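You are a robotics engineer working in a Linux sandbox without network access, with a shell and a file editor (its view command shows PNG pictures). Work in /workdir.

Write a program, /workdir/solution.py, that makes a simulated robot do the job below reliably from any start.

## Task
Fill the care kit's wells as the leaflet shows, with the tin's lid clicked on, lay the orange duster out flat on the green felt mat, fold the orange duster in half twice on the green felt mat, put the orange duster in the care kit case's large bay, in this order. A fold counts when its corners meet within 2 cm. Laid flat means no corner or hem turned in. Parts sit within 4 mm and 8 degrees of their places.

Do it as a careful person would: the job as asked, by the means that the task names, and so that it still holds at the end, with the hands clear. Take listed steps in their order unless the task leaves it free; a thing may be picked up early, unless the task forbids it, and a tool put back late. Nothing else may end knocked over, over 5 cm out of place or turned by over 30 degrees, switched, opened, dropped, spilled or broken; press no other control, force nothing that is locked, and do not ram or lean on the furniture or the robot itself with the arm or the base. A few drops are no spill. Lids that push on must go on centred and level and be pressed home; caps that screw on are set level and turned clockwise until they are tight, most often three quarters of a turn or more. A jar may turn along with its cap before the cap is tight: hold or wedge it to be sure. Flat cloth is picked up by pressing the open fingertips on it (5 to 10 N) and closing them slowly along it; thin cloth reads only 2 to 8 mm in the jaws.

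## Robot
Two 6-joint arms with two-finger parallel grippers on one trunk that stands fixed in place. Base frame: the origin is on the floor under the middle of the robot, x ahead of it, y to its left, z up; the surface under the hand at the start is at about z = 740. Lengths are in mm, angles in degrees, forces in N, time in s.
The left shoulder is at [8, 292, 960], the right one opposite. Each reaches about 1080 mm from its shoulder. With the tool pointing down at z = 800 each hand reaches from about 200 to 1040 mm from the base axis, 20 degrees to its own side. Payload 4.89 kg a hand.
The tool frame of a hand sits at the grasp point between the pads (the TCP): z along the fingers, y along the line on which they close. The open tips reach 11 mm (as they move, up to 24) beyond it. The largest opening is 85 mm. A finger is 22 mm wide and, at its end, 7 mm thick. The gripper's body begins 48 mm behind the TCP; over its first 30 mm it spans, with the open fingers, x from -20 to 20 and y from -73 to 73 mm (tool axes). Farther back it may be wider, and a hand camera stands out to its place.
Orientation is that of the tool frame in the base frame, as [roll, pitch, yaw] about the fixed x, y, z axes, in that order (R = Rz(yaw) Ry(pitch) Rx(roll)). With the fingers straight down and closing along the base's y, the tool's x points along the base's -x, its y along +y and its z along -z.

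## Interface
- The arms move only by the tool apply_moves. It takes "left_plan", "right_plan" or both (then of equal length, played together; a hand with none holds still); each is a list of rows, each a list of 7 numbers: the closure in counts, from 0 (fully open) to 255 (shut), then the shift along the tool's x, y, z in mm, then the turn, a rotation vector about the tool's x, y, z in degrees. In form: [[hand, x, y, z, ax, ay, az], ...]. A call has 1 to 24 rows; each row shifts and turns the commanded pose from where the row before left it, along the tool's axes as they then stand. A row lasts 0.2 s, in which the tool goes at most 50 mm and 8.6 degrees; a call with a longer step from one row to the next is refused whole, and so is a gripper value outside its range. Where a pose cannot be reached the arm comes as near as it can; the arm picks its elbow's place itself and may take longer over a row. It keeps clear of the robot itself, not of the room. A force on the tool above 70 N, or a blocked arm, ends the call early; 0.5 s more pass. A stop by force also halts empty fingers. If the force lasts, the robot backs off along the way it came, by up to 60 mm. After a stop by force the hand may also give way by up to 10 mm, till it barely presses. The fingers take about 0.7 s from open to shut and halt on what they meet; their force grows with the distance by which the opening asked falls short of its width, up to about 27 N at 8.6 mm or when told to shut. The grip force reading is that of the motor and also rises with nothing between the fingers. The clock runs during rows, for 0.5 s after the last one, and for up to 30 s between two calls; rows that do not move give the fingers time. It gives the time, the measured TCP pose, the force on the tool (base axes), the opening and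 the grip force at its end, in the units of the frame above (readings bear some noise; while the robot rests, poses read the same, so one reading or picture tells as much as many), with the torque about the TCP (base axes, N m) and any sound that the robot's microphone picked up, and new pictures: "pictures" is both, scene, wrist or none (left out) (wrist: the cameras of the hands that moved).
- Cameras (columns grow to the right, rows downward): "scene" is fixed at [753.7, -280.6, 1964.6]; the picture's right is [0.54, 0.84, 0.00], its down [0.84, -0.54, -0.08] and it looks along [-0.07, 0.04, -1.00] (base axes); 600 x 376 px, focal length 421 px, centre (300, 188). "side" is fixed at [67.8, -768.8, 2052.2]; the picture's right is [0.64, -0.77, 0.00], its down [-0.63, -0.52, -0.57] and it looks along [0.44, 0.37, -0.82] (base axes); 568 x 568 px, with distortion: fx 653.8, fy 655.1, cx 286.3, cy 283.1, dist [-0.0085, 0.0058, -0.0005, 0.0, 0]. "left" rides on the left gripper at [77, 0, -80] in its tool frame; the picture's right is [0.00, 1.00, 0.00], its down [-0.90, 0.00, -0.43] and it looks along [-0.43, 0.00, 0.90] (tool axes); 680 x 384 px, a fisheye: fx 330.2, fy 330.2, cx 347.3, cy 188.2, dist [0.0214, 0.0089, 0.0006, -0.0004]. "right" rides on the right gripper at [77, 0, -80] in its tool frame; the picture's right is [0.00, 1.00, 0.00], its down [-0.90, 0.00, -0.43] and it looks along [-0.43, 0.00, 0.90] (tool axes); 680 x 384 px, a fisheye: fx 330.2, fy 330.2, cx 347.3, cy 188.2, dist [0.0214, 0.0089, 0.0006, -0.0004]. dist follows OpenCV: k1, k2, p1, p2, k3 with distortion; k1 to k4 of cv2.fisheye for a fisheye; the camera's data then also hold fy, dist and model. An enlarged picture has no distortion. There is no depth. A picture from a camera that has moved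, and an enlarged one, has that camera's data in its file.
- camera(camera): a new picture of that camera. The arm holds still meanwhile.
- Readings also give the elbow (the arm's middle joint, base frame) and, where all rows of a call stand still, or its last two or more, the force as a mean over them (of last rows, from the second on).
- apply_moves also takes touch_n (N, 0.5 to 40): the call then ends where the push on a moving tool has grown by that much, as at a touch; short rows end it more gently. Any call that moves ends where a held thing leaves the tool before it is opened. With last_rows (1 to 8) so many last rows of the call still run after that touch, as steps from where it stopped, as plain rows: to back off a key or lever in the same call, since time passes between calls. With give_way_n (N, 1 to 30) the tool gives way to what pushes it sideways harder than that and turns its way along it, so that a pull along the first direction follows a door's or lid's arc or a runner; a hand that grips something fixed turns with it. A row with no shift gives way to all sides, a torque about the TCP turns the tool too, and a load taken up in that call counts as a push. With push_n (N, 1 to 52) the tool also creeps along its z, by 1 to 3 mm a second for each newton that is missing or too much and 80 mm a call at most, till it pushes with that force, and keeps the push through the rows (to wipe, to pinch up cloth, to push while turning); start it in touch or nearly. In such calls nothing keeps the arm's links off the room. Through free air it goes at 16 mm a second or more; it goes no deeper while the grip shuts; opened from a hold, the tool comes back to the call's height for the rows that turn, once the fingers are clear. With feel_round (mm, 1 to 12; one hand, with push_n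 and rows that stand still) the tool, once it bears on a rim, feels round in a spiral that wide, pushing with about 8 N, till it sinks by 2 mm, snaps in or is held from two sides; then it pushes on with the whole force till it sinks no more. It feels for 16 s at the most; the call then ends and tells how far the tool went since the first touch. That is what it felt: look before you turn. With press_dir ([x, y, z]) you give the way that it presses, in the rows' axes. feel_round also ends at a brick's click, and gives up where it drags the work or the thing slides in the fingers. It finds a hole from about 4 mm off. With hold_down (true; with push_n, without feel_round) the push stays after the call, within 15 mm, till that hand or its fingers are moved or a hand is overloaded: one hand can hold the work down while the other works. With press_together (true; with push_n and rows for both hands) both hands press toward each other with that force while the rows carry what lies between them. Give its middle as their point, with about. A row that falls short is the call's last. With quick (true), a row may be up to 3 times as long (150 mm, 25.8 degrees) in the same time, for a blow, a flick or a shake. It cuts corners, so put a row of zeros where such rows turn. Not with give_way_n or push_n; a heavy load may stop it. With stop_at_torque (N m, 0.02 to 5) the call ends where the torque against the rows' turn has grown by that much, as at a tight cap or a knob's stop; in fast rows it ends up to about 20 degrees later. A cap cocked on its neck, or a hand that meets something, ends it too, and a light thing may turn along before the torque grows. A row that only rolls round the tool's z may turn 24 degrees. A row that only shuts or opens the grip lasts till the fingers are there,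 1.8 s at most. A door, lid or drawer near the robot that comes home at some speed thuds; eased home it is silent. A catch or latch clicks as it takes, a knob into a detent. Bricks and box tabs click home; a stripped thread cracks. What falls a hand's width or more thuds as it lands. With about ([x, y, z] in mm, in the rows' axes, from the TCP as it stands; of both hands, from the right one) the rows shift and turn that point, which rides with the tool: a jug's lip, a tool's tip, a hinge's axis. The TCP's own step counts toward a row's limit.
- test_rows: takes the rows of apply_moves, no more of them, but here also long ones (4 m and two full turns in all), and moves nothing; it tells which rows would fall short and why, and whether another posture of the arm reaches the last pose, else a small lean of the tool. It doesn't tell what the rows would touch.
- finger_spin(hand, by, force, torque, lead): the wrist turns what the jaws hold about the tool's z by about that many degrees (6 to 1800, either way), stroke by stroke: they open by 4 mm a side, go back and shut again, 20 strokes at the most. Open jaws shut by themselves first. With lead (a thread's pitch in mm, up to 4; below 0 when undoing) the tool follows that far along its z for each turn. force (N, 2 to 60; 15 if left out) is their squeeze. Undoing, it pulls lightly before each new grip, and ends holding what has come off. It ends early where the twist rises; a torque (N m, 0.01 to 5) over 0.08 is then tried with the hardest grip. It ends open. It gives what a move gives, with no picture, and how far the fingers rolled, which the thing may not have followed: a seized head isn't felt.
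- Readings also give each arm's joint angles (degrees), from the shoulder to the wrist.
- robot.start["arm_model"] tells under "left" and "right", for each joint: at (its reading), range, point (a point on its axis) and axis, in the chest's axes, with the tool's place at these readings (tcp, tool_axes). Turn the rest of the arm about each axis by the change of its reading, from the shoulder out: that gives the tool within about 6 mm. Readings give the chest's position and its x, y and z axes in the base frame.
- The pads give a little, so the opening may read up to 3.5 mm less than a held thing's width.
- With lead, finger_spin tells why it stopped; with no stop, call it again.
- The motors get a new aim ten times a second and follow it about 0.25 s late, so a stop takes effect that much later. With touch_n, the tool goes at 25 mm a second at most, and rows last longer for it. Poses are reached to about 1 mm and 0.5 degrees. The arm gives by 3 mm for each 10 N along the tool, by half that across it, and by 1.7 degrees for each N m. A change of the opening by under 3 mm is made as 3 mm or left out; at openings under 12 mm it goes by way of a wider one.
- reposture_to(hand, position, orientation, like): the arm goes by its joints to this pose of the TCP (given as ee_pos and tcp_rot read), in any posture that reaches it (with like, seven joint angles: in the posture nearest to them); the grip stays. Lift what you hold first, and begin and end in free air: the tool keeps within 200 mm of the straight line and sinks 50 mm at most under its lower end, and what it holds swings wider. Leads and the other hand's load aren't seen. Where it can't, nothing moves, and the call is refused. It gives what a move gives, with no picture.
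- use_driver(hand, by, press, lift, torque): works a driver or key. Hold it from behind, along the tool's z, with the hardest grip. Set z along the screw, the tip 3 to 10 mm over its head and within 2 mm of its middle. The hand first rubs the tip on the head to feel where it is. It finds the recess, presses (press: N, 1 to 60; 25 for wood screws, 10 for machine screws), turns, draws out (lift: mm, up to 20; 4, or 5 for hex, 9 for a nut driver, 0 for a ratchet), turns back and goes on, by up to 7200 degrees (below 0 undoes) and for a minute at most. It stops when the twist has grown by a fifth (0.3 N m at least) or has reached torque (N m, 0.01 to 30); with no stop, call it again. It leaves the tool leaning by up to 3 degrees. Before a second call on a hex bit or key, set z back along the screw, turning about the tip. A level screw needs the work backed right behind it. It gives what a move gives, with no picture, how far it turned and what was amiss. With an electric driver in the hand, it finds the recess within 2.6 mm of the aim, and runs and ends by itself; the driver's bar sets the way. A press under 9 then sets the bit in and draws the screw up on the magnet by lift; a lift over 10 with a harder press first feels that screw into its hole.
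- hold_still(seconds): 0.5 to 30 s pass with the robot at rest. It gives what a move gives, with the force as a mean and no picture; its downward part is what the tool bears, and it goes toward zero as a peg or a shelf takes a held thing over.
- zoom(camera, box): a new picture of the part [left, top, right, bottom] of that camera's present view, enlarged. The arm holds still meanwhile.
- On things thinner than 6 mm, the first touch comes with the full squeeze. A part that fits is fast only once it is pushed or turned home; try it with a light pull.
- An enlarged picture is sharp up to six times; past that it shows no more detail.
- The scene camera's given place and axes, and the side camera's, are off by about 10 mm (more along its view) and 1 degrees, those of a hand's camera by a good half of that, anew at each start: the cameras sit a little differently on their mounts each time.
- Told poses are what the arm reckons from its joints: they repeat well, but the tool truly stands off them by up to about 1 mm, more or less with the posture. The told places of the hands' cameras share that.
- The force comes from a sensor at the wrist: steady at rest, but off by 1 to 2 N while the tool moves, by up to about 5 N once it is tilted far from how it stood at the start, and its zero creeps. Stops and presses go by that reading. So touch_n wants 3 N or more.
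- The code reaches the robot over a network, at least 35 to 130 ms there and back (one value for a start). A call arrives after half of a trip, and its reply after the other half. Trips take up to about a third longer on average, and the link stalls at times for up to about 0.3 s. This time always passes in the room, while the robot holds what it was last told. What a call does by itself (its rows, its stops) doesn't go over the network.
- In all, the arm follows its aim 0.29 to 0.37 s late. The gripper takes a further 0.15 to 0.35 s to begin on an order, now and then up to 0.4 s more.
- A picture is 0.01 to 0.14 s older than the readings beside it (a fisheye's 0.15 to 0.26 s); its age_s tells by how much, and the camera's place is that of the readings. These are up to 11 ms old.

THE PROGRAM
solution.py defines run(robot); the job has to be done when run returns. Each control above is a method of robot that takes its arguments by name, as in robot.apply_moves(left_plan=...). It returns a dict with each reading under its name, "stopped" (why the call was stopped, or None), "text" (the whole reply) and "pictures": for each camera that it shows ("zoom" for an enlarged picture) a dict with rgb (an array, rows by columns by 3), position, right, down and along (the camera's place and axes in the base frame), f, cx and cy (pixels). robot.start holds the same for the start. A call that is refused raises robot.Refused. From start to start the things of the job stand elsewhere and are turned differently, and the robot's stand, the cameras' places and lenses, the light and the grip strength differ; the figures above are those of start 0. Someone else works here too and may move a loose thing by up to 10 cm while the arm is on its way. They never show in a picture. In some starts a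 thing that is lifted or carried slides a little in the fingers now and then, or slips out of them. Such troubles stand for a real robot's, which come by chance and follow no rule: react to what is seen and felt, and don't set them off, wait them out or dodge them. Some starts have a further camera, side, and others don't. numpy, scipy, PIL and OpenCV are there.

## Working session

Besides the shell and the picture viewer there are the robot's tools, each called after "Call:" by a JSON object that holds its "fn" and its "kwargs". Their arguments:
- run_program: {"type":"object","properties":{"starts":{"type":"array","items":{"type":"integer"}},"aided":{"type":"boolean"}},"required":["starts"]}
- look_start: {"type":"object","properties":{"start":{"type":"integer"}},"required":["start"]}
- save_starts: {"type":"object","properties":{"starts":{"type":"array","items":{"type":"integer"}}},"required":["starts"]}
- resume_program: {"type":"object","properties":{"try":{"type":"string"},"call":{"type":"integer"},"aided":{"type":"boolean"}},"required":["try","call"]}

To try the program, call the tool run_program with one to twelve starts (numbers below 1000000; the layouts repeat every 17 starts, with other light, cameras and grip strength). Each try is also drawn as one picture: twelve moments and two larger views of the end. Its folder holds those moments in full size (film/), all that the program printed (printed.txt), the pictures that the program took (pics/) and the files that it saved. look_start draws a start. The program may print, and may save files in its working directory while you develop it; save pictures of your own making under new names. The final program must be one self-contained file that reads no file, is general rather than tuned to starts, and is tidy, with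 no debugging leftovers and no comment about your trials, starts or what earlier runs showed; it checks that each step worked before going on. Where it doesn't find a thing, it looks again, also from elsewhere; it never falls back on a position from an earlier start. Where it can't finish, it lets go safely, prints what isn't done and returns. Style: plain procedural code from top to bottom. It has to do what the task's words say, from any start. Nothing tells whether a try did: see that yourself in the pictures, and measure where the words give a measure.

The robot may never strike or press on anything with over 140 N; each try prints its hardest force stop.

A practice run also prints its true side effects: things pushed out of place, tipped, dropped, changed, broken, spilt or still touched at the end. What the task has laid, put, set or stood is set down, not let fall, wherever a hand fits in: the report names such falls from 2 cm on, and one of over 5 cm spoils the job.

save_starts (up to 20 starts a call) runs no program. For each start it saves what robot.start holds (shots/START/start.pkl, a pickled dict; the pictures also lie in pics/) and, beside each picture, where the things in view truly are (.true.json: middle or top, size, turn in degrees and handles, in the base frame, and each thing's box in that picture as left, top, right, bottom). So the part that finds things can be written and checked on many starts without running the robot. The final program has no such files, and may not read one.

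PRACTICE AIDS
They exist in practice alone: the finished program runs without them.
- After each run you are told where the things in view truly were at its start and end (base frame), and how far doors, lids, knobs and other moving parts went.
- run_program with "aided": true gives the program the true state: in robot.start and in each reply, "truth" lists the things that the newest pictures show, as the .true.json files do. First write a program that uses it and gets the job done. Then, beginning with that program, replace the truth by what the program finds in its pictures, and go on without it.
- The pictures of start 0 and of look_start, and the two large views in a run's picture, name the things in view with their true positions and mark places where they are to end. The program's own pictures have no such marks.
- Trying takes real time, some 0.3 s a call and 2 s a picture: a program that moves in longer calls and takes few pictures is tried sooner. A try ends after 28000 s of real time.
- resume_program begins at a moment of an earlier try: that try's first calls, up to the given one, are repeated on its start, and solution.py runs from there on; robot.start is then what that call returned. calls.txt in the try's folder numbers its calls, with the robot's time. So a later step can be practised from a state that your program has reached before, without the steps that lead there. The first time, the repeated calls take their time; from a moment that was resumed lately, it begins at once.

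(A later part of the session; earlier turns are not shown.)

```bash
cd /workdir/dev; cat p7_flat.py
```

```text
# ---------------------------------------------------------------- laying the duster flat

DUSTER, CELL, STEP = 270.0, 1.5, 3.0


def redness(picture):
    rgb = colours(picture)
    return (rgb[..., 0] - rgb[..., 1]) / (rgb.sum(-1) + 0.15)


def trace(covered, cells):
    """The outline of the covered cells, counter-clockwise at even steps."""
    border = max(cv2.findContours(covered.astype(np.uint8), cv2.RETR_EXTERNAL, cv2.CHAIN_APPROX_NONE)[0], key=len)[:, 0]
    points = ndimage.gaussian_filter1d(cells[border[:, 1], border[:, 0]], 1, axis=0, mode="wrap")
    points = points if area(points) > 0 else points[::-1]
    along = np.concatenate([[0], np.cumsum(np.linalg.norm(np.diff(points, axis=0), axis=1))])
    return np.column_stack([np.interp(np.arange(0, along[-1], STEP), along, column) for column in points.T])


def outline_of(pictures, centre):
    """The duster's outline, counter-clockwise at even steps, and how creased it is just inside each point."""
    cells = grid(centre, (255, 300), CELL)
    views = [top_view([picture], cells, redness) for picture in pictures]
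    palest, reddest = np.min([np.where(seen, value, 2) for value, seen in views], 0), np.max([value for value, _ in views], 0)
    least = np.where(on_mat(cells, -5) & (reddest > 0.17), -0.01, np.where(on_table(cells, 4), 0.06, 0.165))
    orange = np.where(in_case(cells, 25), reddest > 0.165, (palest > least) & (palest < 2))
    labels, count = ndimage.label(ndimage.binary_opening(orange & on_table(cells, -15), iterations=2))
    if not count:
        return None
    covered = ndimage.binary_fill_holes(labels == 1 + np.argmax(np.bincount(labels.ravel())[1:]))
    points = trace(covered, cells)
    shade = [top_view([picture], cells, lambda picture: np.log(colours(picture)[..., 0] + 0.05))[0] for picture in pictures]
    inner = ndimage.binary_erosion(covered, iterations=4)
    slope = np.max([ndimage.gaussian_gradient_magnitude(one, 1) * ndimage.binary_erosion(seen, iterations=4)
                    for one, (_, seen) in zip(shade, views)], 0)
    creased = cv2.blur(np.clip(slope / 0.02 - 0.5, 0, 1) * inner, (41, 41)) / (cv2.blur(1.0 * inner, (41, 41)) + 1e-3)
    W['dbg'] = (cells, covered, slope, inner)
    return points, sample(creased.astype(np.float32), ((points - cells[0, 0]) / CELL)[:, 1::-1])


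def area(points):
    return np.cross(points, np.roll(points, -1, 0))[:, 2].sum() / 2


def view_duster():
    """Looks down on the mat with both hands. Returns the duster's outline and its creases."""
    middle, span = pair_of_hands()
    points = {hand: at_height(middle + (pose(hand)[0] - middle) * max(1, 240 / span), max(CRUISE, pose(hand)[0][2]))
              for hand in HANDS}
    glide({hand: [(point, reaching(hand, point, yaw_of(hand)))] for hand, point in points.items()}, within=25)
    W["grip"].update(left=0.0, right=0.0)
    for ahead, left in ((-125, 0), (-60, 60), (-170, -40)):
        points = {hand: beside_mat(ahead, left + SIDE[hand] * 115, 1050) for hand in HANDS}
        poses = {hand: (point, reaching(hand, point, 0)) for hand, point in points.items()}
        first = half_way_round(poses)
        glide({hand: [first[hand], poses[hand]] for hand in HANDS}, rest=1)
        pictures = [take(hand) for hand in HANDS]
        found = outline_of(pictures, beside_mat(0, 30, MAT_TOP + 3))
        if found is not None and area(found[0]) > 6000:
            show(pictures, *found)
            return found
    raise Unfinished("the duster isn't found")


def directions(vectors):
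    return vectors / np.maximum(np.linalg.norm(vectors, axis=-1, keepdims=True), 1e-9)


def bends(outline, leg):
    """The inner angle at each point of the outline, over legs of so many steps, and the direction that halves it."""
    back, ahead = (directions(np.roll(outline, steps, 0) - outline) for steps in (leg, -leg))
    angle = np.degrees(np.arctan2(np.cross(ahead, back)[:, 2], np.sum(ahead * back, 1))) % 360
    return angle, np.cross(UP, directions(ahead - back))


def pinch_places(outline, creased):
    """For each point of the outline: how much it looks like a corner of one layer, where to pinch it, and the yaw."""
    angle, inward = bends(outline, 14)
    merit = (1 - np.minimum(creased, 0.7)) / (1 + ((angle - 90) / 26) ** 2) / (1 + ((bends(outline, 6)[0] - 95) / 35) ** 2)
    spots = outline + inward * np.clip(12 + 21 / np.tan(np.radians(angle[:, None] / 2)), 12, 46)
    return merit, spots, np.degrees(np.arctan2(inward[:, 1], inward[:, 0]))


def hindrance(spots):
    """What speaks against pinching at these spots: the mat's edge, the table's, the case, or a miss there before."""
    missed = sum(np.linalg.norm((spots - miss)[..., :2], axis=-1) < 25 for miss in W["missed"])
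    return -0.3 * ~on_mat(spots, -5) - 5 * ~on_table(spots, 24) - 5 * in_case(spots, 35) - missed


def reachable_yaw(hand, spot, yaw, later=0.0):
    """The yaw nearest to this one, either way round, at which the hand can pinch here and later turn by so much."""
    middle = azimuth(hand, spot)
    for change in (0, 180, -180, 15, -15, 30, -30):
        turned = middle + wrap(yaw - middle) + change
        if max(abs(turned - middle), abs(turned + later - middle)) < 160 and pinch_pose(hand, spot, turned):
            return turned
    return None


def pair_grips(spots, yaw, pitch=0):
    """The grips of two hands at these spots, closing along the heading yaw; None where the arms can't take them.

    Where there is room, the right hand's camera is turned toward the left hand, away from the case."""
    for sides in ((1, 1), (1, -1)):
        grips, room = {}, np.linalg.norm(spots[0] - spots[1]) - 70 * (sides[1] > 0)
        for hand, spot, side in zip(HANDS, spots, sides):
            grips[hand] = (spot, yaw - 90 * side, pitch * side * SIDE[hand])
            found = pinch_pose(hand, *grips[hand])
            if found is None or abs(grips[hand][1] - azimuth(hand, found[0])) > 168:
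                room = -999
                break
            room += 200 * np.sin(np.radians(found[2])) * side * SIDE[hand]
        if room > 150:
            return grips
    return None


def best_hem(outline, creased):
    """The straight stretch of the outline that is most like a whole hem: its merit, its inward direction and the grips."""
    corners, count, choices = pinch_places(outline, creased)[0], len(outline), []
    inner = np.tan(np.radians(np.clip(bends(outline, 14)[0], 45, 89.9)))
    inset = np.round(np.clip(13 + 45 / inner, 13, 42) / STEP).astype(int)
    for steps in range(48, min(104, count // 2)):
        indices = (np.arange(count)[:, None] + np.arange(steps + 1)) % count
        first, last = indices[:, 0], indices[:, -1]
        chord = outline[last] - outline
        astray = np.abs(np.cross(directions(chord)[:, None], outline[indices] - outline[:, None])[..., 2]).max(1)
        inward = np.cross(UP, directions(outline[indices[:, -9]] - outline[indices[:, 8]]))
        spots = outline[np.column_stack([first + inset, last - inset[last]]) % count] + 31 * inward[:, None]
        merit = (corners + corners[last] - astray / 50 - creased[indices].mean(1) + hindrance(spots).sum(1)
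                 - np.minimum(np.abs(np.linalg.norm(chord, axis=1) - 266) / 90, 0.6))
        fit = np.linalg.norm(spots[:, 1] - spots[:, 0], axis=1) > 90
        choices += [(merit[index], inward[index], spots[index]) for index in np.flatnonzero(fit)]
    for merit, inward, spots in sorted(choices, key=lambda choice: -choice[0])[:800]:
        for ordered in (spots, spots[::-1]):
            line = ordered[0] - ordered[1]
            yaw = wrap(bearing(line) - 90)
            grips = abs(yaw) < 97 and pair_grips(ordered, yaw, 12 * (np.linalg.norm(line) < 160))
            if grips:
                return merit, inward, grips
    return -9, None, None


def over_mat(*ways):
    return [(beside_mat(ahead, 35, z), 0, 0) for ahead, z in ways]


def bring_back(hands):
    """Draws the duster onto the mat and lets it go there, after a move that was cut short."""
    note("BRING BACK")
    lift(hands, 1060 - W["aim"][hands[0]][0][2])
    for ahead, z in ((-150, 1060), (60, 790)):
        points = {hand: beside_mat(ahead, 35 + 80 * SIDE[hand] * (len(hands) - 1), z) for hand in hands}
        glide({hand: [(point, reaching(hand, point, yaw_of(hand)))] for hand, point in points.items()}, within=25)
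    let_go(hands)


def area_ahead():
    """How much of the mat ahead of the hands the duster covers, in square mm."""
    cells = grid(beside_mat(33, 35, MAT_TOP + 3), (140, 200), 4.0)
    pictures = [take(hand) for hand in HANDS]
    note("ahead", 16 * np.sum((top_view(pictures, cells, redness)[0] > 0.06) & ~in_case(cells, 10))); cl()
    return 16 * np.sum((top_view(pictures, cells, redness)[0] > 0.06) & ~in_case(cells, 10))


def lay_by_hem(inward, grips):
    """Lifts the duster by a hem, pulls that taut, and draws each face over the mat in turn, which opens the other hem.

    If enough of it then lies on the mat to hold it there, it lets the held hem hang over the table's edge and slides
    the duster in, which opens that one too."""
    if not pinch(grips, inward):
        W["missed"] += [grip[0] for grip in grips.values()]
        return let_go(HANDS)
    yaw, span = grips["left"][1] + 90, pair_of_hands()[1]
    middle = at_height(link_hands(yaw), 860) + 40 * inward
    ways = [(middle, yaw, 0), (at_height((middle + beside_mat(-100, 35, 0)) / 2, 1020), 0.7 * yaw, 0), *over_mat((-110, 1060))]
    if together(ways, step=35):
        return bring_back(HANDS)
    glide({hand: [(W["aim"][hand][0] + SIDE[hand] * vec(0, 330 - span, 0) / 2, W["aim"][hand][1])] for hand in HANDS},
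          step=4, touch_n=3.5)
    taut = pair_of_hands()[1] - 6
    W["link"] = {hand: (vec(0, SIDE[hand] * taut / 2, 0), W["link"][hand][1]) for hand in HANDS}
    note("stretch", yaw, inward @ heading(yaw), span, taut)
    for ways in (over_mat((-265, 1060), (-265, 880)), over_mat((-200, 870), (100, 880), (170, 960), (180, 1040), (180, 1040)),
                 over_mat((-50, 810), (-140, 795), (-140, 795))):
        if together(ways, step=35):
            return bring_back(HANDS)
    long_enough = area_ahead() > (15000 if taut > 200 else 24000)
    together(over_mat((-200, 785), (-255, 770)) if long_enough else over_mat((-150, 770)), step=35)
    let_go(HANDS)
    if long_enough:
        outline = view_duster()[0]
        ahead, left, _ = (outline - W["mat"]).T
        slide(outline, vec(100 - np.percentile(ahead, 85), 28 - (left.min() + left.max()) / 2, 0))


def slide(outline, travel):
    """Presses on the duster's two leading corners and slides it along the mat. Going outward, the fingertips trail."""
    course = 90 * np.round(bearing(travel) / 90)
    outward = [heading(course + turn) for turn in (45, -45)]
    spots = [outline[np.argmax(outline @ way)] - 30 * way for way in outward]
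    line = spots[0] - spots[1]
    if np.linalg.norm(line) < 130:
        return
    poses = {}
    for hand, spot in zip(HANDS, spots if line @ (-0.5, 1, 0) > 0 else spots[::-1]):
        W["grip"][hand] = counts(12)
        axes = leant(hand, at_height(spot + travel * (course == 0), 775), down(0, -15 * (course == 0)), 32 + 20 * (course != 0))
        poses[hand] = tips_on(spot, axes, 12, 2 + 9 * abs(axes[2, 1]))
    if hover(poses):
        touch_down(HANDS)
        glide({hand: [(point, axes)] * 2 + [(point + travel, axes)] for hand, (point, axes) in W["aim"].items()}, step=10, push_n=8)
        note("slid", travel, force("left"), force("right"), pose("left")[0] - W["mat"], pose("right")[0] - W["mat"])
    lift(HANDS, 70, step=25)


def lay_by_corner(outline, creased):
    """Lifts the duster by its likeliest corner, so that it falls out of its folds, and draws it over the mat."""
    merits, spots, yaws = pinch_places(outline, creased)
    ways = [beside_mat(*way) for way in ((-265, 170, 1110), (-265, 170, 830), (-190, 125, 795), (55, -25, 785), (65, -30, 770))]
    hands = HANDS if np.linalg.norm((ways[0] - W["base"]["left"])[:2]) < 400 else HANDS[::-1]
    for index, hand in itertools.product(np.argsort(-merits - hindrance(spots)), hands):
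        spot, yaw = spots[index], reachable_yaw(hand, spots[index], yaws[index])
        if yaw is not None:
            break
    note("corner", hand, merits[index])
    park(other(hand), spot)
    if not pinch({hand: (spot, yaw, 0)}):
        W["missed"].append(spot)
        return let_go([hand])
    inward, middle = heading(yaws[index]), azimuth(hand, W["mat"])
    course = middle + np.clip(wrap(-30 + yaw - yaws[index] - middle), -140, 140)
    if (sweep(hand, [at_height(spot + 30 * inward, 880), at_height(spot + 40 * inward, 1110)], yaw, step=35)
            or sweep(hand, ways[:1], course, rest=2) or sweep(hand, ways[1:], course, step=35)):
        return bring_back([hand])
    let_go([hand])


def smooth(hand, spot, outward):
    """Irons the cloth with a fingertip from this spot outward. Tells whether the hand can reach there."""
    yaw = nearest_yaw(hand, spot, bearing(outward) + 90)
    ends = [pinch_pose(hand, spot + by * outward, yaw, 0, 12) for by in (0, 32)]
    found = all(ends) and pinch_pose(hand, spot, yaw, max(ends[0][2], ends[1][2], key=abs), 12)
    if found:
        park(other(hand), spot)
        W["grip"][hand] = counts(12)
        if hover({hand: tips_on(spot, spin(np.cross(UP, outward), 0.3) @ found[1], 12, 3)}):
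            stroke(hand, outward, 72)
    return bool(found)


def smooth_corner(outline, corners):
    """Strokes the duster's bluntest corner open. Tells whether a hand can reach it."""
    gaps = np.linalg.norm(outline - corners[:, None], axis=2).min(1)
    outward = unit(corners[gaps.argmax()] - corners.mean(0))
    spot = corners[gaps.argmax()] - (2 * gaps.max() + 16) * outward
    note("smoothing", gaps)
    return smooth(max(HANDS, key=lambda hand: slack(hand, spot, down(0))), spot, outward)


def fit_corners(outline):
    """The corners of the four-sided figure that fits the outline, and how far the outline strays from it."""
    box = cv2.boxPoints(cv2.minAreaRect(outline[:, :2].astype(np.float32)))
    corners = np.column_stack([box, np.full(4, outline[0, 2])])
    corners = corners if area(corners) > 0 else corners[::-1]
    for _ in range(3):
        sides = directions(np.roll(corners, -1, 0) - corners)
        offsets = np.cross(sides[:, None], outline - corners[:, None])[..., 2]
        lines = []
        for side in range(4):
            own = outline[np.abs(offsets).argmin(0) == side, :2]
            if len(own) < 5:
                return corners, 99.0
            dx, dy, x, y = cv2.fitLine(own.astype(np.float32), cv2.DIST_HUBER, 2, 0.01, 0.01).ravel()
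            lines.append(np.cross((x, y, 1), (x + dx, y + dy, 1)))
        crossings = np.cross(np.roll(lines, 1, 0), lines)
        corners[:, :2] = crossings[:, :2] / (crossings[:, 2:] + 1e-9)
    missing = np.linalg.norm(outline - corners[:, None], axis=2).min(1)
    return corners, max(np.abs(offsets).min(0).max(), missing.max())


def side_lengths(corners):
    return np.linalg.norm(np.roll(corners, -1, 0) - corners, axis=1)


def measure_duster():
    """The duster's corners, and how far it is from four-sided."""
    corners, astray = fit_corners(view_duster()[0])
    note("measured", np.sort(side_lengths(corners)), astray)
    return corners, astray


def lay_flat():
    """Works the duster till it lies open on the mat. Returns its corners."""
    W["missed"], W["in the way"], shares, strokes = [], obstacles(), [], 0
    for _ in range(ROUNDS):
        outline, creased = view_duster()
        corners, astray = fit_corners(outline)
        share, missed = area(outline) / DUSTER ** 2, len(W["missed"])
        note("flat?", share, side_lengths(corners), astray)
        play_room = MAT_HALF - 10 - np.ptp(corners, axis=0).max() / 2
        if side_lengths(corners).min() > DUSTER - 14 and astray < 28 and play_room > -4:
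            if not on_mat(corners, 2).all():
                goal = W["mat"] + np.clip(vec(-35, 28, 0), -abs(play_room), abs(play_room))
                slide(outline, (goal - corners.mean(0)) * (1, 1, 0))
                continue
            if astray < (11 if strokes < 6 else 19):
                return corners
            strokes += 1
            if strokes % 3 and smooth_corner(outline, corners):
                continue
        merit, inward, grips = best_hem(outline, creased)
        note("hem", merit)
        stuck = len(shares) > 2 and share < min(max(shares[:-2]) + 0.03, 0.6)
        if share > 0.3 and merit > -0.9 and not stuck and (shares or share > 0.45):
            lay_by_hem(inward, grips)
            shares.append(share)
        else:
            lay_by_corner(outline, creased)
            shares = [0.0]
        W["missed"] = W["missed"] if len(W["missed"]) > missed else []
    view_duster()
    raise Unfinished("the duster doesn't come to lie flat")
```

```bash
cd /workdir/dev; cat p8_fold.py p9_main.py dbg.py f1.py build.sh
```

```text
# ---------------------------------------------------------------- folding the duster and putting it away

def side_toward(corners, course):
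    """The middle of the side that faces this heading, its outward direction, and the middle of the side across from it."""
    middles = (corners + np.roll(corners, -1, 0)) / 2
    side = np.argmax(middles @ heading(course))
    return middles[side], unit(np.cross(corners[(side + 1) % 4] - corners[side], UP)), middles[side - 2]


def fold_place():
    """Where the middle of the first fold belongs: near the robot, and far enough from the case for the fingers."""
    ahead = max(-152, 455 - W["mat"][0])
    rim = placed(W["case"], rectangle(CASE, RIM, 8)[0]) - W["mat"]
    nearest = rim[np.abs(rim[:, 0] - ahead - 75) < 110, 1].max(initial=-999)
    return beside_mat(ahead, np.clip(nearest + DUSTER / 2 + 42, 22, 42), 0)


def fold_first(corners):
    """Lifts the duster by its middle line, and draws the two hanging halves down onto the mat, the fold toward the robot."""
    for course in (90, 130, 50):
        left, _, right = side_toward(corners, course)
        yaw = bearing(left - right) - 90
        grips = pair_grips([left - 14 * heading(yaw + 90), right + 14 * heading(yaw + 90)], yaw)
        if grips:
            break
    if not grips or not pinch(grips):
        return let_go(HANDS)
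    middle, fold = link_hands(yaw), fold_place()
    note("fold 1", yaw, fold - W["mat"]); cl()
    ways = [(at_height(fold + (back, 0, 0), z), 0, tilt)
            for back, z, tilt in ((255, 915, 20), (245, 900, 20), (170, 872, 22), (70, 803, 33), (25, 778, 35), (0, 773, 35))]
    if (together([(at_height(middle, 800), yaw, 0), (at_height(middle, 915), yaw, 0), ways[0]], step=20, turn=6, rest=4)
            or together(ways[1:], step=15, rest=1)):
        return bring_back(HANDS)
    let_go(HANDS, 20)


def reopen(corners):
    """Lifts the doubled duster by its upper hem, so that it falls open, and lays it out."""
    hem, outward, _ = side_toward(corners, 0)
    grips = pair_grips([hem - 40 * outward + SIDE[hand] * 112 * np.cross(UP, outward) for hand in HANDS], bearing(outward))
    note("REOPEN", bool(grips))
    if grips:
        lay_by_hem(-outward, grips)


def fold_second(corners):
    """Turns the doubled duster's right end over onto its left one. Tells whether the hand got hold of the end."""
    end, outward, goal = side_toward(corners, -90)
    course, hemward, length = unit(goal - end), side_toward(corners, 0)[1], np.linalg.norm(goal - end)
    axes, edge = down(bearing(hemward)), end + 16 * hemward
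    if not catch(edge, outward, axes, 2):
        return False
    inset = (pose("right")[0] + tip_length(0) * pose("right")[1][:, 2] - edge) @ course
    radius = length / 2 - inset
    log("held", inset)

    def stage(along, up):
        point, _ = tips_on(edge + along * course + 2 * along / length * hemward, axes, 0, up)
        return point, leant("right", point, axes)

    arc = [stage(length / 2 + ahead * (radius - 6), 8 + up * radius) for ahead, up in ((-0.6, 0.5), (0, 0.8), (0.5, 0.6))]
    if glide({"right": [*arc, stage(length - inset - 24, 32)]}, step=12, rest=2):
        bring_back(["right"])
        return False
    note("laid", big("right")); cl()
    work_jaws({"right": (0, 20, 40, 50, 50)}, -course)
    glide({"right": [stage(length - inset + ahead, up) for ahead, up in ((25, 26), (35, 60), (35, 110))]}, step=14)
    note("released", big("right")); cl()
    smooth("right", goal + 53 * hemward - 72 * course, course)
    note("stroked", big("right")); cl()
    return True


def put_in_bay(corners):
    """Takes the folded duster by its near edge, and draws it over the case's rim into the large bay.

    Tells whether the hand got hold of the edge."""
    edge, outward, _ = side_toward(corners, 180)
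    bay = case_point(*BAY[:2], FLOOR)
    course = min(W["case"][3] + vec(0, 180), key=lambda course: heading(course) @ (bay - W["base"]["right"]))
    last = nearest_yaw("right", bay, W["case"][3] - 90, 360)
    last = last if abs(last - azimuth("right", bay)) < 155 else nearest_yaw("right", bay, last)
    first = nearest_yaw("right", edge, bearing(outward) - 90 * np.sign(heading(course) @ heading(last + 90)), 360)
    pitch = (pinch_pose("right", edge, first) or (0, 0, 0))[2]

    def stage(tips, yaw, tilt=0):
        axes = leant("right", tips + tip_length(0) * UP, spin(heading(course + 90), tilt) @ down(yaw))
        return tips - tip_length(0) * axes[:, 2], axes

    def lay(*ways):
        return {"right": [stage(bay + ahead * heading(course) + up * UP, last, tilt) for ahead, up, tilt in ways]}

    if not catch(edge, outward, down(first, pitch), 4):
        return False
    peel = [stage(edge - inward * outward + up * UP, first) for inward, up in ((55, 45), (115, 105), (115, 220))]
    if glide({"right": peel}, step=15) or glide(lay((-135, 220, 10), (-135, 125, 15)), step=25, rest=3):
        bring_back(["right"])
        return False
    note("over bay", big("right")); cl()
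    glide(lay((-128, 110, 15), (-65, 98, 18), (-10, 62, 25), (25, 32, 30), (42, 17, 30)), step=12, rest=1)
    note("in bay", big("right")); cl()
    let_go(["right"], 20)
    return True


def duster_at_case():
    """The level cells in and about the large bay that the duster covers, and their outline; None where it isn't there."""
    bay = case_point(*BAY[:2], FLOOR + 8)
    rise("right", 960)
    W["grip"]["right"] = 0.0
    pictures = [look("right", at_height(bay, 960), azimuth("right", bay) + turn) for turn in (-40, 40)]
    note("bay", pictures[0]); note("bay", pictures[1]); cl("end")
    return cover_at(bay, pictures)


def cover_at(bay, pictures):
    """The cells about the bay that these pictures show as the duster, and their outline; None where there are few."""
    cells = grid(bay, 210, 2.0)
    red = top_view(pictures, cells, redness)[0]
    orange = top_view(pictures, cells, lambda picture: evidence(picture, "duster") > 0)[0] > 0.6
    orange = ndimage.binary_opening(orange, iterations=4) & in_case(cells)
    if orange.sum() < 400:
        return None
    labels = ndimage.label(ndimage.binary_opening(orange | (red > 0.72 * np.median(red[orange])), iterations=3))[0]
    covered = ndimage.binary_fill_holes(labels == 1 + np.bincount(labels[orange])[1:].argmax())
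    return cells[covered], trace(covered, cells)


def is_halved(corners, astray):
    """Whether this is the outline of the duster folded once, with its corners together."""
    sides = np.sort(side_lengths(corners))
    return astray < 14 and 128 < sides[0] and sides[1] < 144.5 and 261 < sides[2] and sides[3] < 284


def is_quartered(corners, astray):
    """Whether this is the outline of the duster folded twice, with its corners together."""
    return astray < 14 and 126 < side_lengths(corners).min() and side_lengths(corners).max() < 146.5


def lies_in_bay(outline):
    """Whether this is the outline of the folded duster, spread out and wholly within the bay's walls."""
    local = ((outline - W["case"][:3]) @ spin(UP, W["case"][3]))[:, :2] - BAY[:2]
    short, long = sorted(cv2.minAreaRect(local.astype(np.float32))[1])
    note("in bay?", local.min(0) + BAY[2:], BAY[2:] - local.max(0), short, long, area(outline) / (short * long))
    return (np.abs(local) < vec(*BAY[2:]) + 5).all() and 122 < short and long < 148 and area(outline) > 0.8 * short * long


def take_back(covered, attempt):
    """Brings a duster that has come down badly in or about the case back to the mat."""
    spots = covered[np.argsort(np.linalg.norm(covered - covered.mean(0) - 20 * heading(120 * attempt), axis=1))]
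    for spot, turn in itertools.product(spots[:len(spots) // 2], (0, 90)):
        yaw = nearest_yaw("right", spot, W["case"][3] + turn)
        if grounded(spot)[2] < TABLE + FLOOR + 4 and pinch_pose("right", spot, yaw):
            return bring_back(["right"]) if pinch({"right": (spot, yaw, 0)}) else let_go(["right"])


def check_case():
    """Makes sure where the case stands."""
    park("left")
    rise("right")
    W["grip"]["right"] = 0.0
    if not fit_case(look_into_case(0)):
        find_case()
    W["in the way"] = obstacles()


def fold_twice():
    """Lays the duster flat and folds it twice. Tells whether it got as far as the second fold."""
    fold_first(lay_flat())
    for _ in range(2):
        corners, astray = measure_duster()
        if not is_halved(corners, astray):
            if astray < 30 and 0.48 < area(corners) / DUSTER ** 2 < 0.65:
                reopen(corners)
            return False
        if fold_second(corners):
            return True
    return False


def stow():
    """Puts the duster in the bay if it is well folded. Tells whether it lies well there; if not, it's left on the mat."""
    check_case()
    for _ in range(2):
        corners, astray = measure_duster()
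        if not is_quartered(corners, astray) and not DEV:
            return False
        if put_in_bay(corners):
            break
    for attempt in range(4):
        found = duster_at_case()
        if found is None or (attempt == 0 and lies_in_bay(found[1])) or DEV:
            return found is not None
        take_back(found[0], attempt)
    return False


def fold_and_stow():
    """Lays the duster flat, folds it twice and puts it away. What comes out badly is opened and done again."""
    for _ in range(TRIES):
        if fold_twice() and stow():
            return
    raise Unfinished("the duster doesn't get folded and put away")


# ---------------------------------------------------------------- the job

def find_things(robot):
    """Finds the mat and the case, and fits the hand cameras' mounts to them."""
    find_mat(robot)
    park("right")
    calibrate("left")
    park("left")
    pictures = calibrate("right")
    find_case()
    sights = [("mat", picture) for picture in pictures] + [("case", look_into_case(turn)) for turn in (0, -90, 90)]
    fit_outlines(sights, (7, 4, 2, 2), remount=True)


# ---- debug helpers
import time, pickle, json
from PIL import Image
T0=time.time()
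LOG=open('log.txt','w')
def log(*a): print(*a,file=LOG,flush=True)
class Spy:
    def __init__(s,robot): s.r=robot; s.start=robot.start; s.Refused=robot.Refused; s.n=0; keep(robot.start)
    def __getattr__(s,name):
        f=getattr(s.r,name)
        def g(**k):
            r=f(**k); s.n+=1; keep(r); return r
        return g
def dump(tag,o): pickle.dump(o,open(f"{tag}{W.get('nsave',0):02d}.pkl",'wb'))
def truth(name): return W['truth'][name]
def keep(r):
    for t in r.get('truth') or []: W.setdefault('truth',{})[t['name']]=t
def dbegin(robot):
    if 'arm_model' not in robot.start: robot.start['arm_model']=pickle.load(open('/workdir/shots/0/start.pkl','rb'))['arm_model']
    begin(Spy(robot))
    W['wide']={c:dict(p,camera=c) for c,p in robot.start['pictures'].items() if c not in HANDS and c!='zoom'}
def save(tag,im):
    W['nsave']=W.get('nsave',0)+1
    Image.fromarray(im).save(f"d{W['nsave']:02d}_{tag}.png")
def enlarge(camera, centre, half):
    whole = W["wide"][camera]
    pixels = project(whole, grid(centre, half, 2 * half).reshape(-1, 3))
    rows, columns = whole["rgb"].shape[:2]
    low, high = np.maximum(pixels.min(0), 0), np.minimum(pixels.max(0), (columns, rows))
    return take(camera, [*low, *high])
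def snap(cam,tag,box=None):
    p=take(cam,box); save(tag,p['rgb']); return p
def topview(tag,cam='scene',half=260):
    c=np.array(truth('green felt mat')['top'])
    p=enlarge(cam,c,half)
    if cam!='scene': save(tag,p['rgb']); return p
    im=sample(p['rgb'],project(p,grid(c,half,1.25)))[::-1,::-1].copy()
    t=truth('orange duster')
    for i,k in enumerate(t['own_corners']):
        q=on_level(p,project(p,k),c[2])
        u,v=(half-(q[1]-c[1]))/1.25,(half-(q[0]-c[0]))/1.25
        cv2.putText(im,str(i),(int(u)-4,int(v)+4),0,0.4,(0,0,255),1)
    save(tag,im); return p
def st(tag=''):
    r=W['reply']
    log(f"[{time.time()-T0:.0f}s/{r['clock']} #{W['robot'].n}] {tag}", (r['stopped'] or '')[:60], *[f"{h[0]}: {np.round(pose(h)[0],1)} gap {gap(h)} F {force(h)}" for h in HANDS])
def cl(tag=''):
    t=truth('orange duster'); c=np.array(t['own_corners'])
    log('   cloth',tag,c.astype(int).tolist(),'open',t['lies_open'],'top',t['top_z'],'sides',np.round(np.linalg.norm(c-np.roll(c,-1,0),axis=1)))
    return c
FULL=dict(tin='beeswax tin',lid='beeswax tin lid',brush='buffing brush',slicker='edge slicker',eraser='suede eraser',dauber='wool dauber',dye='leather dye bottle',oil='leather oil bottle')
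np.set_printoptions(suppress=True,linewidth=200,precision=1)
def note(tag,*a):
    o=[]
    for x in a:
        if isinstance(x,dict): save(tag.replace(' ','')+('_'+a[0][:8] if isinstance(a[0],str) else ''),x['rgb']); dump('keep',(tag,str(a[0])[:9],{k:v for k,v in x.items() if k not in('likeness','evidence','fingers')},{k:W.get(k) for k in('case','hold','mount','gain','mat')},list(W['filled']),pose(x['camera']) if x['camera'] in HANDS else None))
        elif isinstance(x,np.ndarray) and x.ndim==3 and x.dtype==np.uint8: save(tag.replace(' ',''),x)
        else: o.append(round(float(x),2) if isinstance(x,(float,np.floating)) else x)
    r=W['reply']; t=W.get('truth',{}).get(FULL.get(a[0]) if a and isinstance(a[0],str) else None)
    log(f"[{time.time()-T0:.0f}/{r['clock']:.0f} #{W['robot'].n}]",tag,*o,'|',(r['stopped'] or '')[:50],'| gap',gap('left'),gap('right'),*(['| true',t['centre'],t['yaw'],t['tilt']] if t and tag in('survey','inspect','hover','filled','hold','close','LOST','fallen','picked fallen') else []))
def show(pictures,outline,creased):
    cells,covered,slope,inner=W['dbg']
    im=top_view(pictures,cells,lambda p:p['rgb'][...,0])[0]
    rgb=np.dstack([top_view(pictures,cells,lambda p:colours(p)[...,k])[0] for k in range(3)])
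    im=np.clip(rgb*255,0,255).astype(np.uint8).copy()
    def px(p): q=(np.array(p,float)-cells[0,0])/CELL; return (int(round(q[1])),int(round(q[0])))
    W.setdefault('missed',[]); m=pinch_places(outline,creased)[0]
    hm,side,grips=best_hem(outline,creased)
    for spot,yaw,_ in (grips or {}).values(): cv2.line(im,px(spot+22*heading(yaw+90)),px(spot-22*heading(yaw+90)),(0,255,255),2)
    for p,c in zip(outline,creased): cv2.circle(im,px(p),0,(255,255,255))
    t=W.get('truth',{}).get('orange duster')
    if t:
        for k in t['own_corners']: cv2.circle(im,px(k),3,(0,0,255),1)
    im=im[::-1,::-1].copy()
    for i in range(len(m)):
        if m[i]>0.15 and m[i]>=m[np.arange(i-8,i+9)%len(m)].max():
            u,v=px(outline[i]); cv2.putText(im,f'{m[i]:.1f}',(im.shape[1]-u,im.shape[0]-v),0,0.45,(255,255,0),1)
    if t: cv2.putText(im,f"{t['lies_open']} a{area(outline)/270**2:.2f} h{hm:.1f} e{fit_corners(outline)[1]:.0f}",(5,330),0,0.6,(255,255,255),2)
    if W.get('offline'): return im
    save('top',im)
    dump('view',dict(pictures=[{k:v for k,v in p.items() if k not in('likeness','evidence','fingers')} for p in pictures],truth=t,W={k:W.get(k) for k in('case','mount','gain','mat')}))
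    if t: cl()
def cl(tag=''):
    if 'orange duster' not in W.get('truth',{}): return
    t=truth('orange duster'); c=np.array(t['own_corners'])
    log('   cloth',tag,(c-W['mat']).astype(int).tolist(),'open',t['lies_open'],'top',t['top_z']-742,'sides',np.round(np.linalg.norm(c-np.roll(c,-1,0),axis=1)),'diag',np.round(np.linalg.norm(c[:2]-c[2:],axis=1)))
    return c
def crop(h): return take(h,[190,110,500,340])
def big(h): return take(h,[170,60,520,384])
ROUNDS=16; TRIES=2; DEV=True
note0=note
def note(*a):
    note0(*a)
    if time.time()-T0>84*60 and a[0]=='flat?': raise Unfinished('wall time')
def run(robot):
    dbegin(robot); log('wall',time.strftime('%X'))
    try:
        find_things(robot)
        for name in SHAPES: fill(name)
        log('KIT DONE',time.strftime('%X'), W['robot'].n, W['reply']['clock'])
        pickle.dump({k:v for k,v in W.items() if k in('mount','gain','case','filled','parts','clicks','tin','mat','mat place')},open('W00.pkl','wb'))
        fold_and_stow()
        log('ALL DONE')
    except Unfinished as e: log('UNFINISHED',e)
    except Exception:
        import traceback; log(traceback.format_exc())
    log('wall',time.strftime('%X'))
#!/bin/bash
# usage: build.sh main.py [more]  -> solution.py with debug helpers
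cd /workdir/dev
cat p[0-9]*.py dbg.py "$@" > ../solution.py
python3 -m py_compile ../solution.py
```

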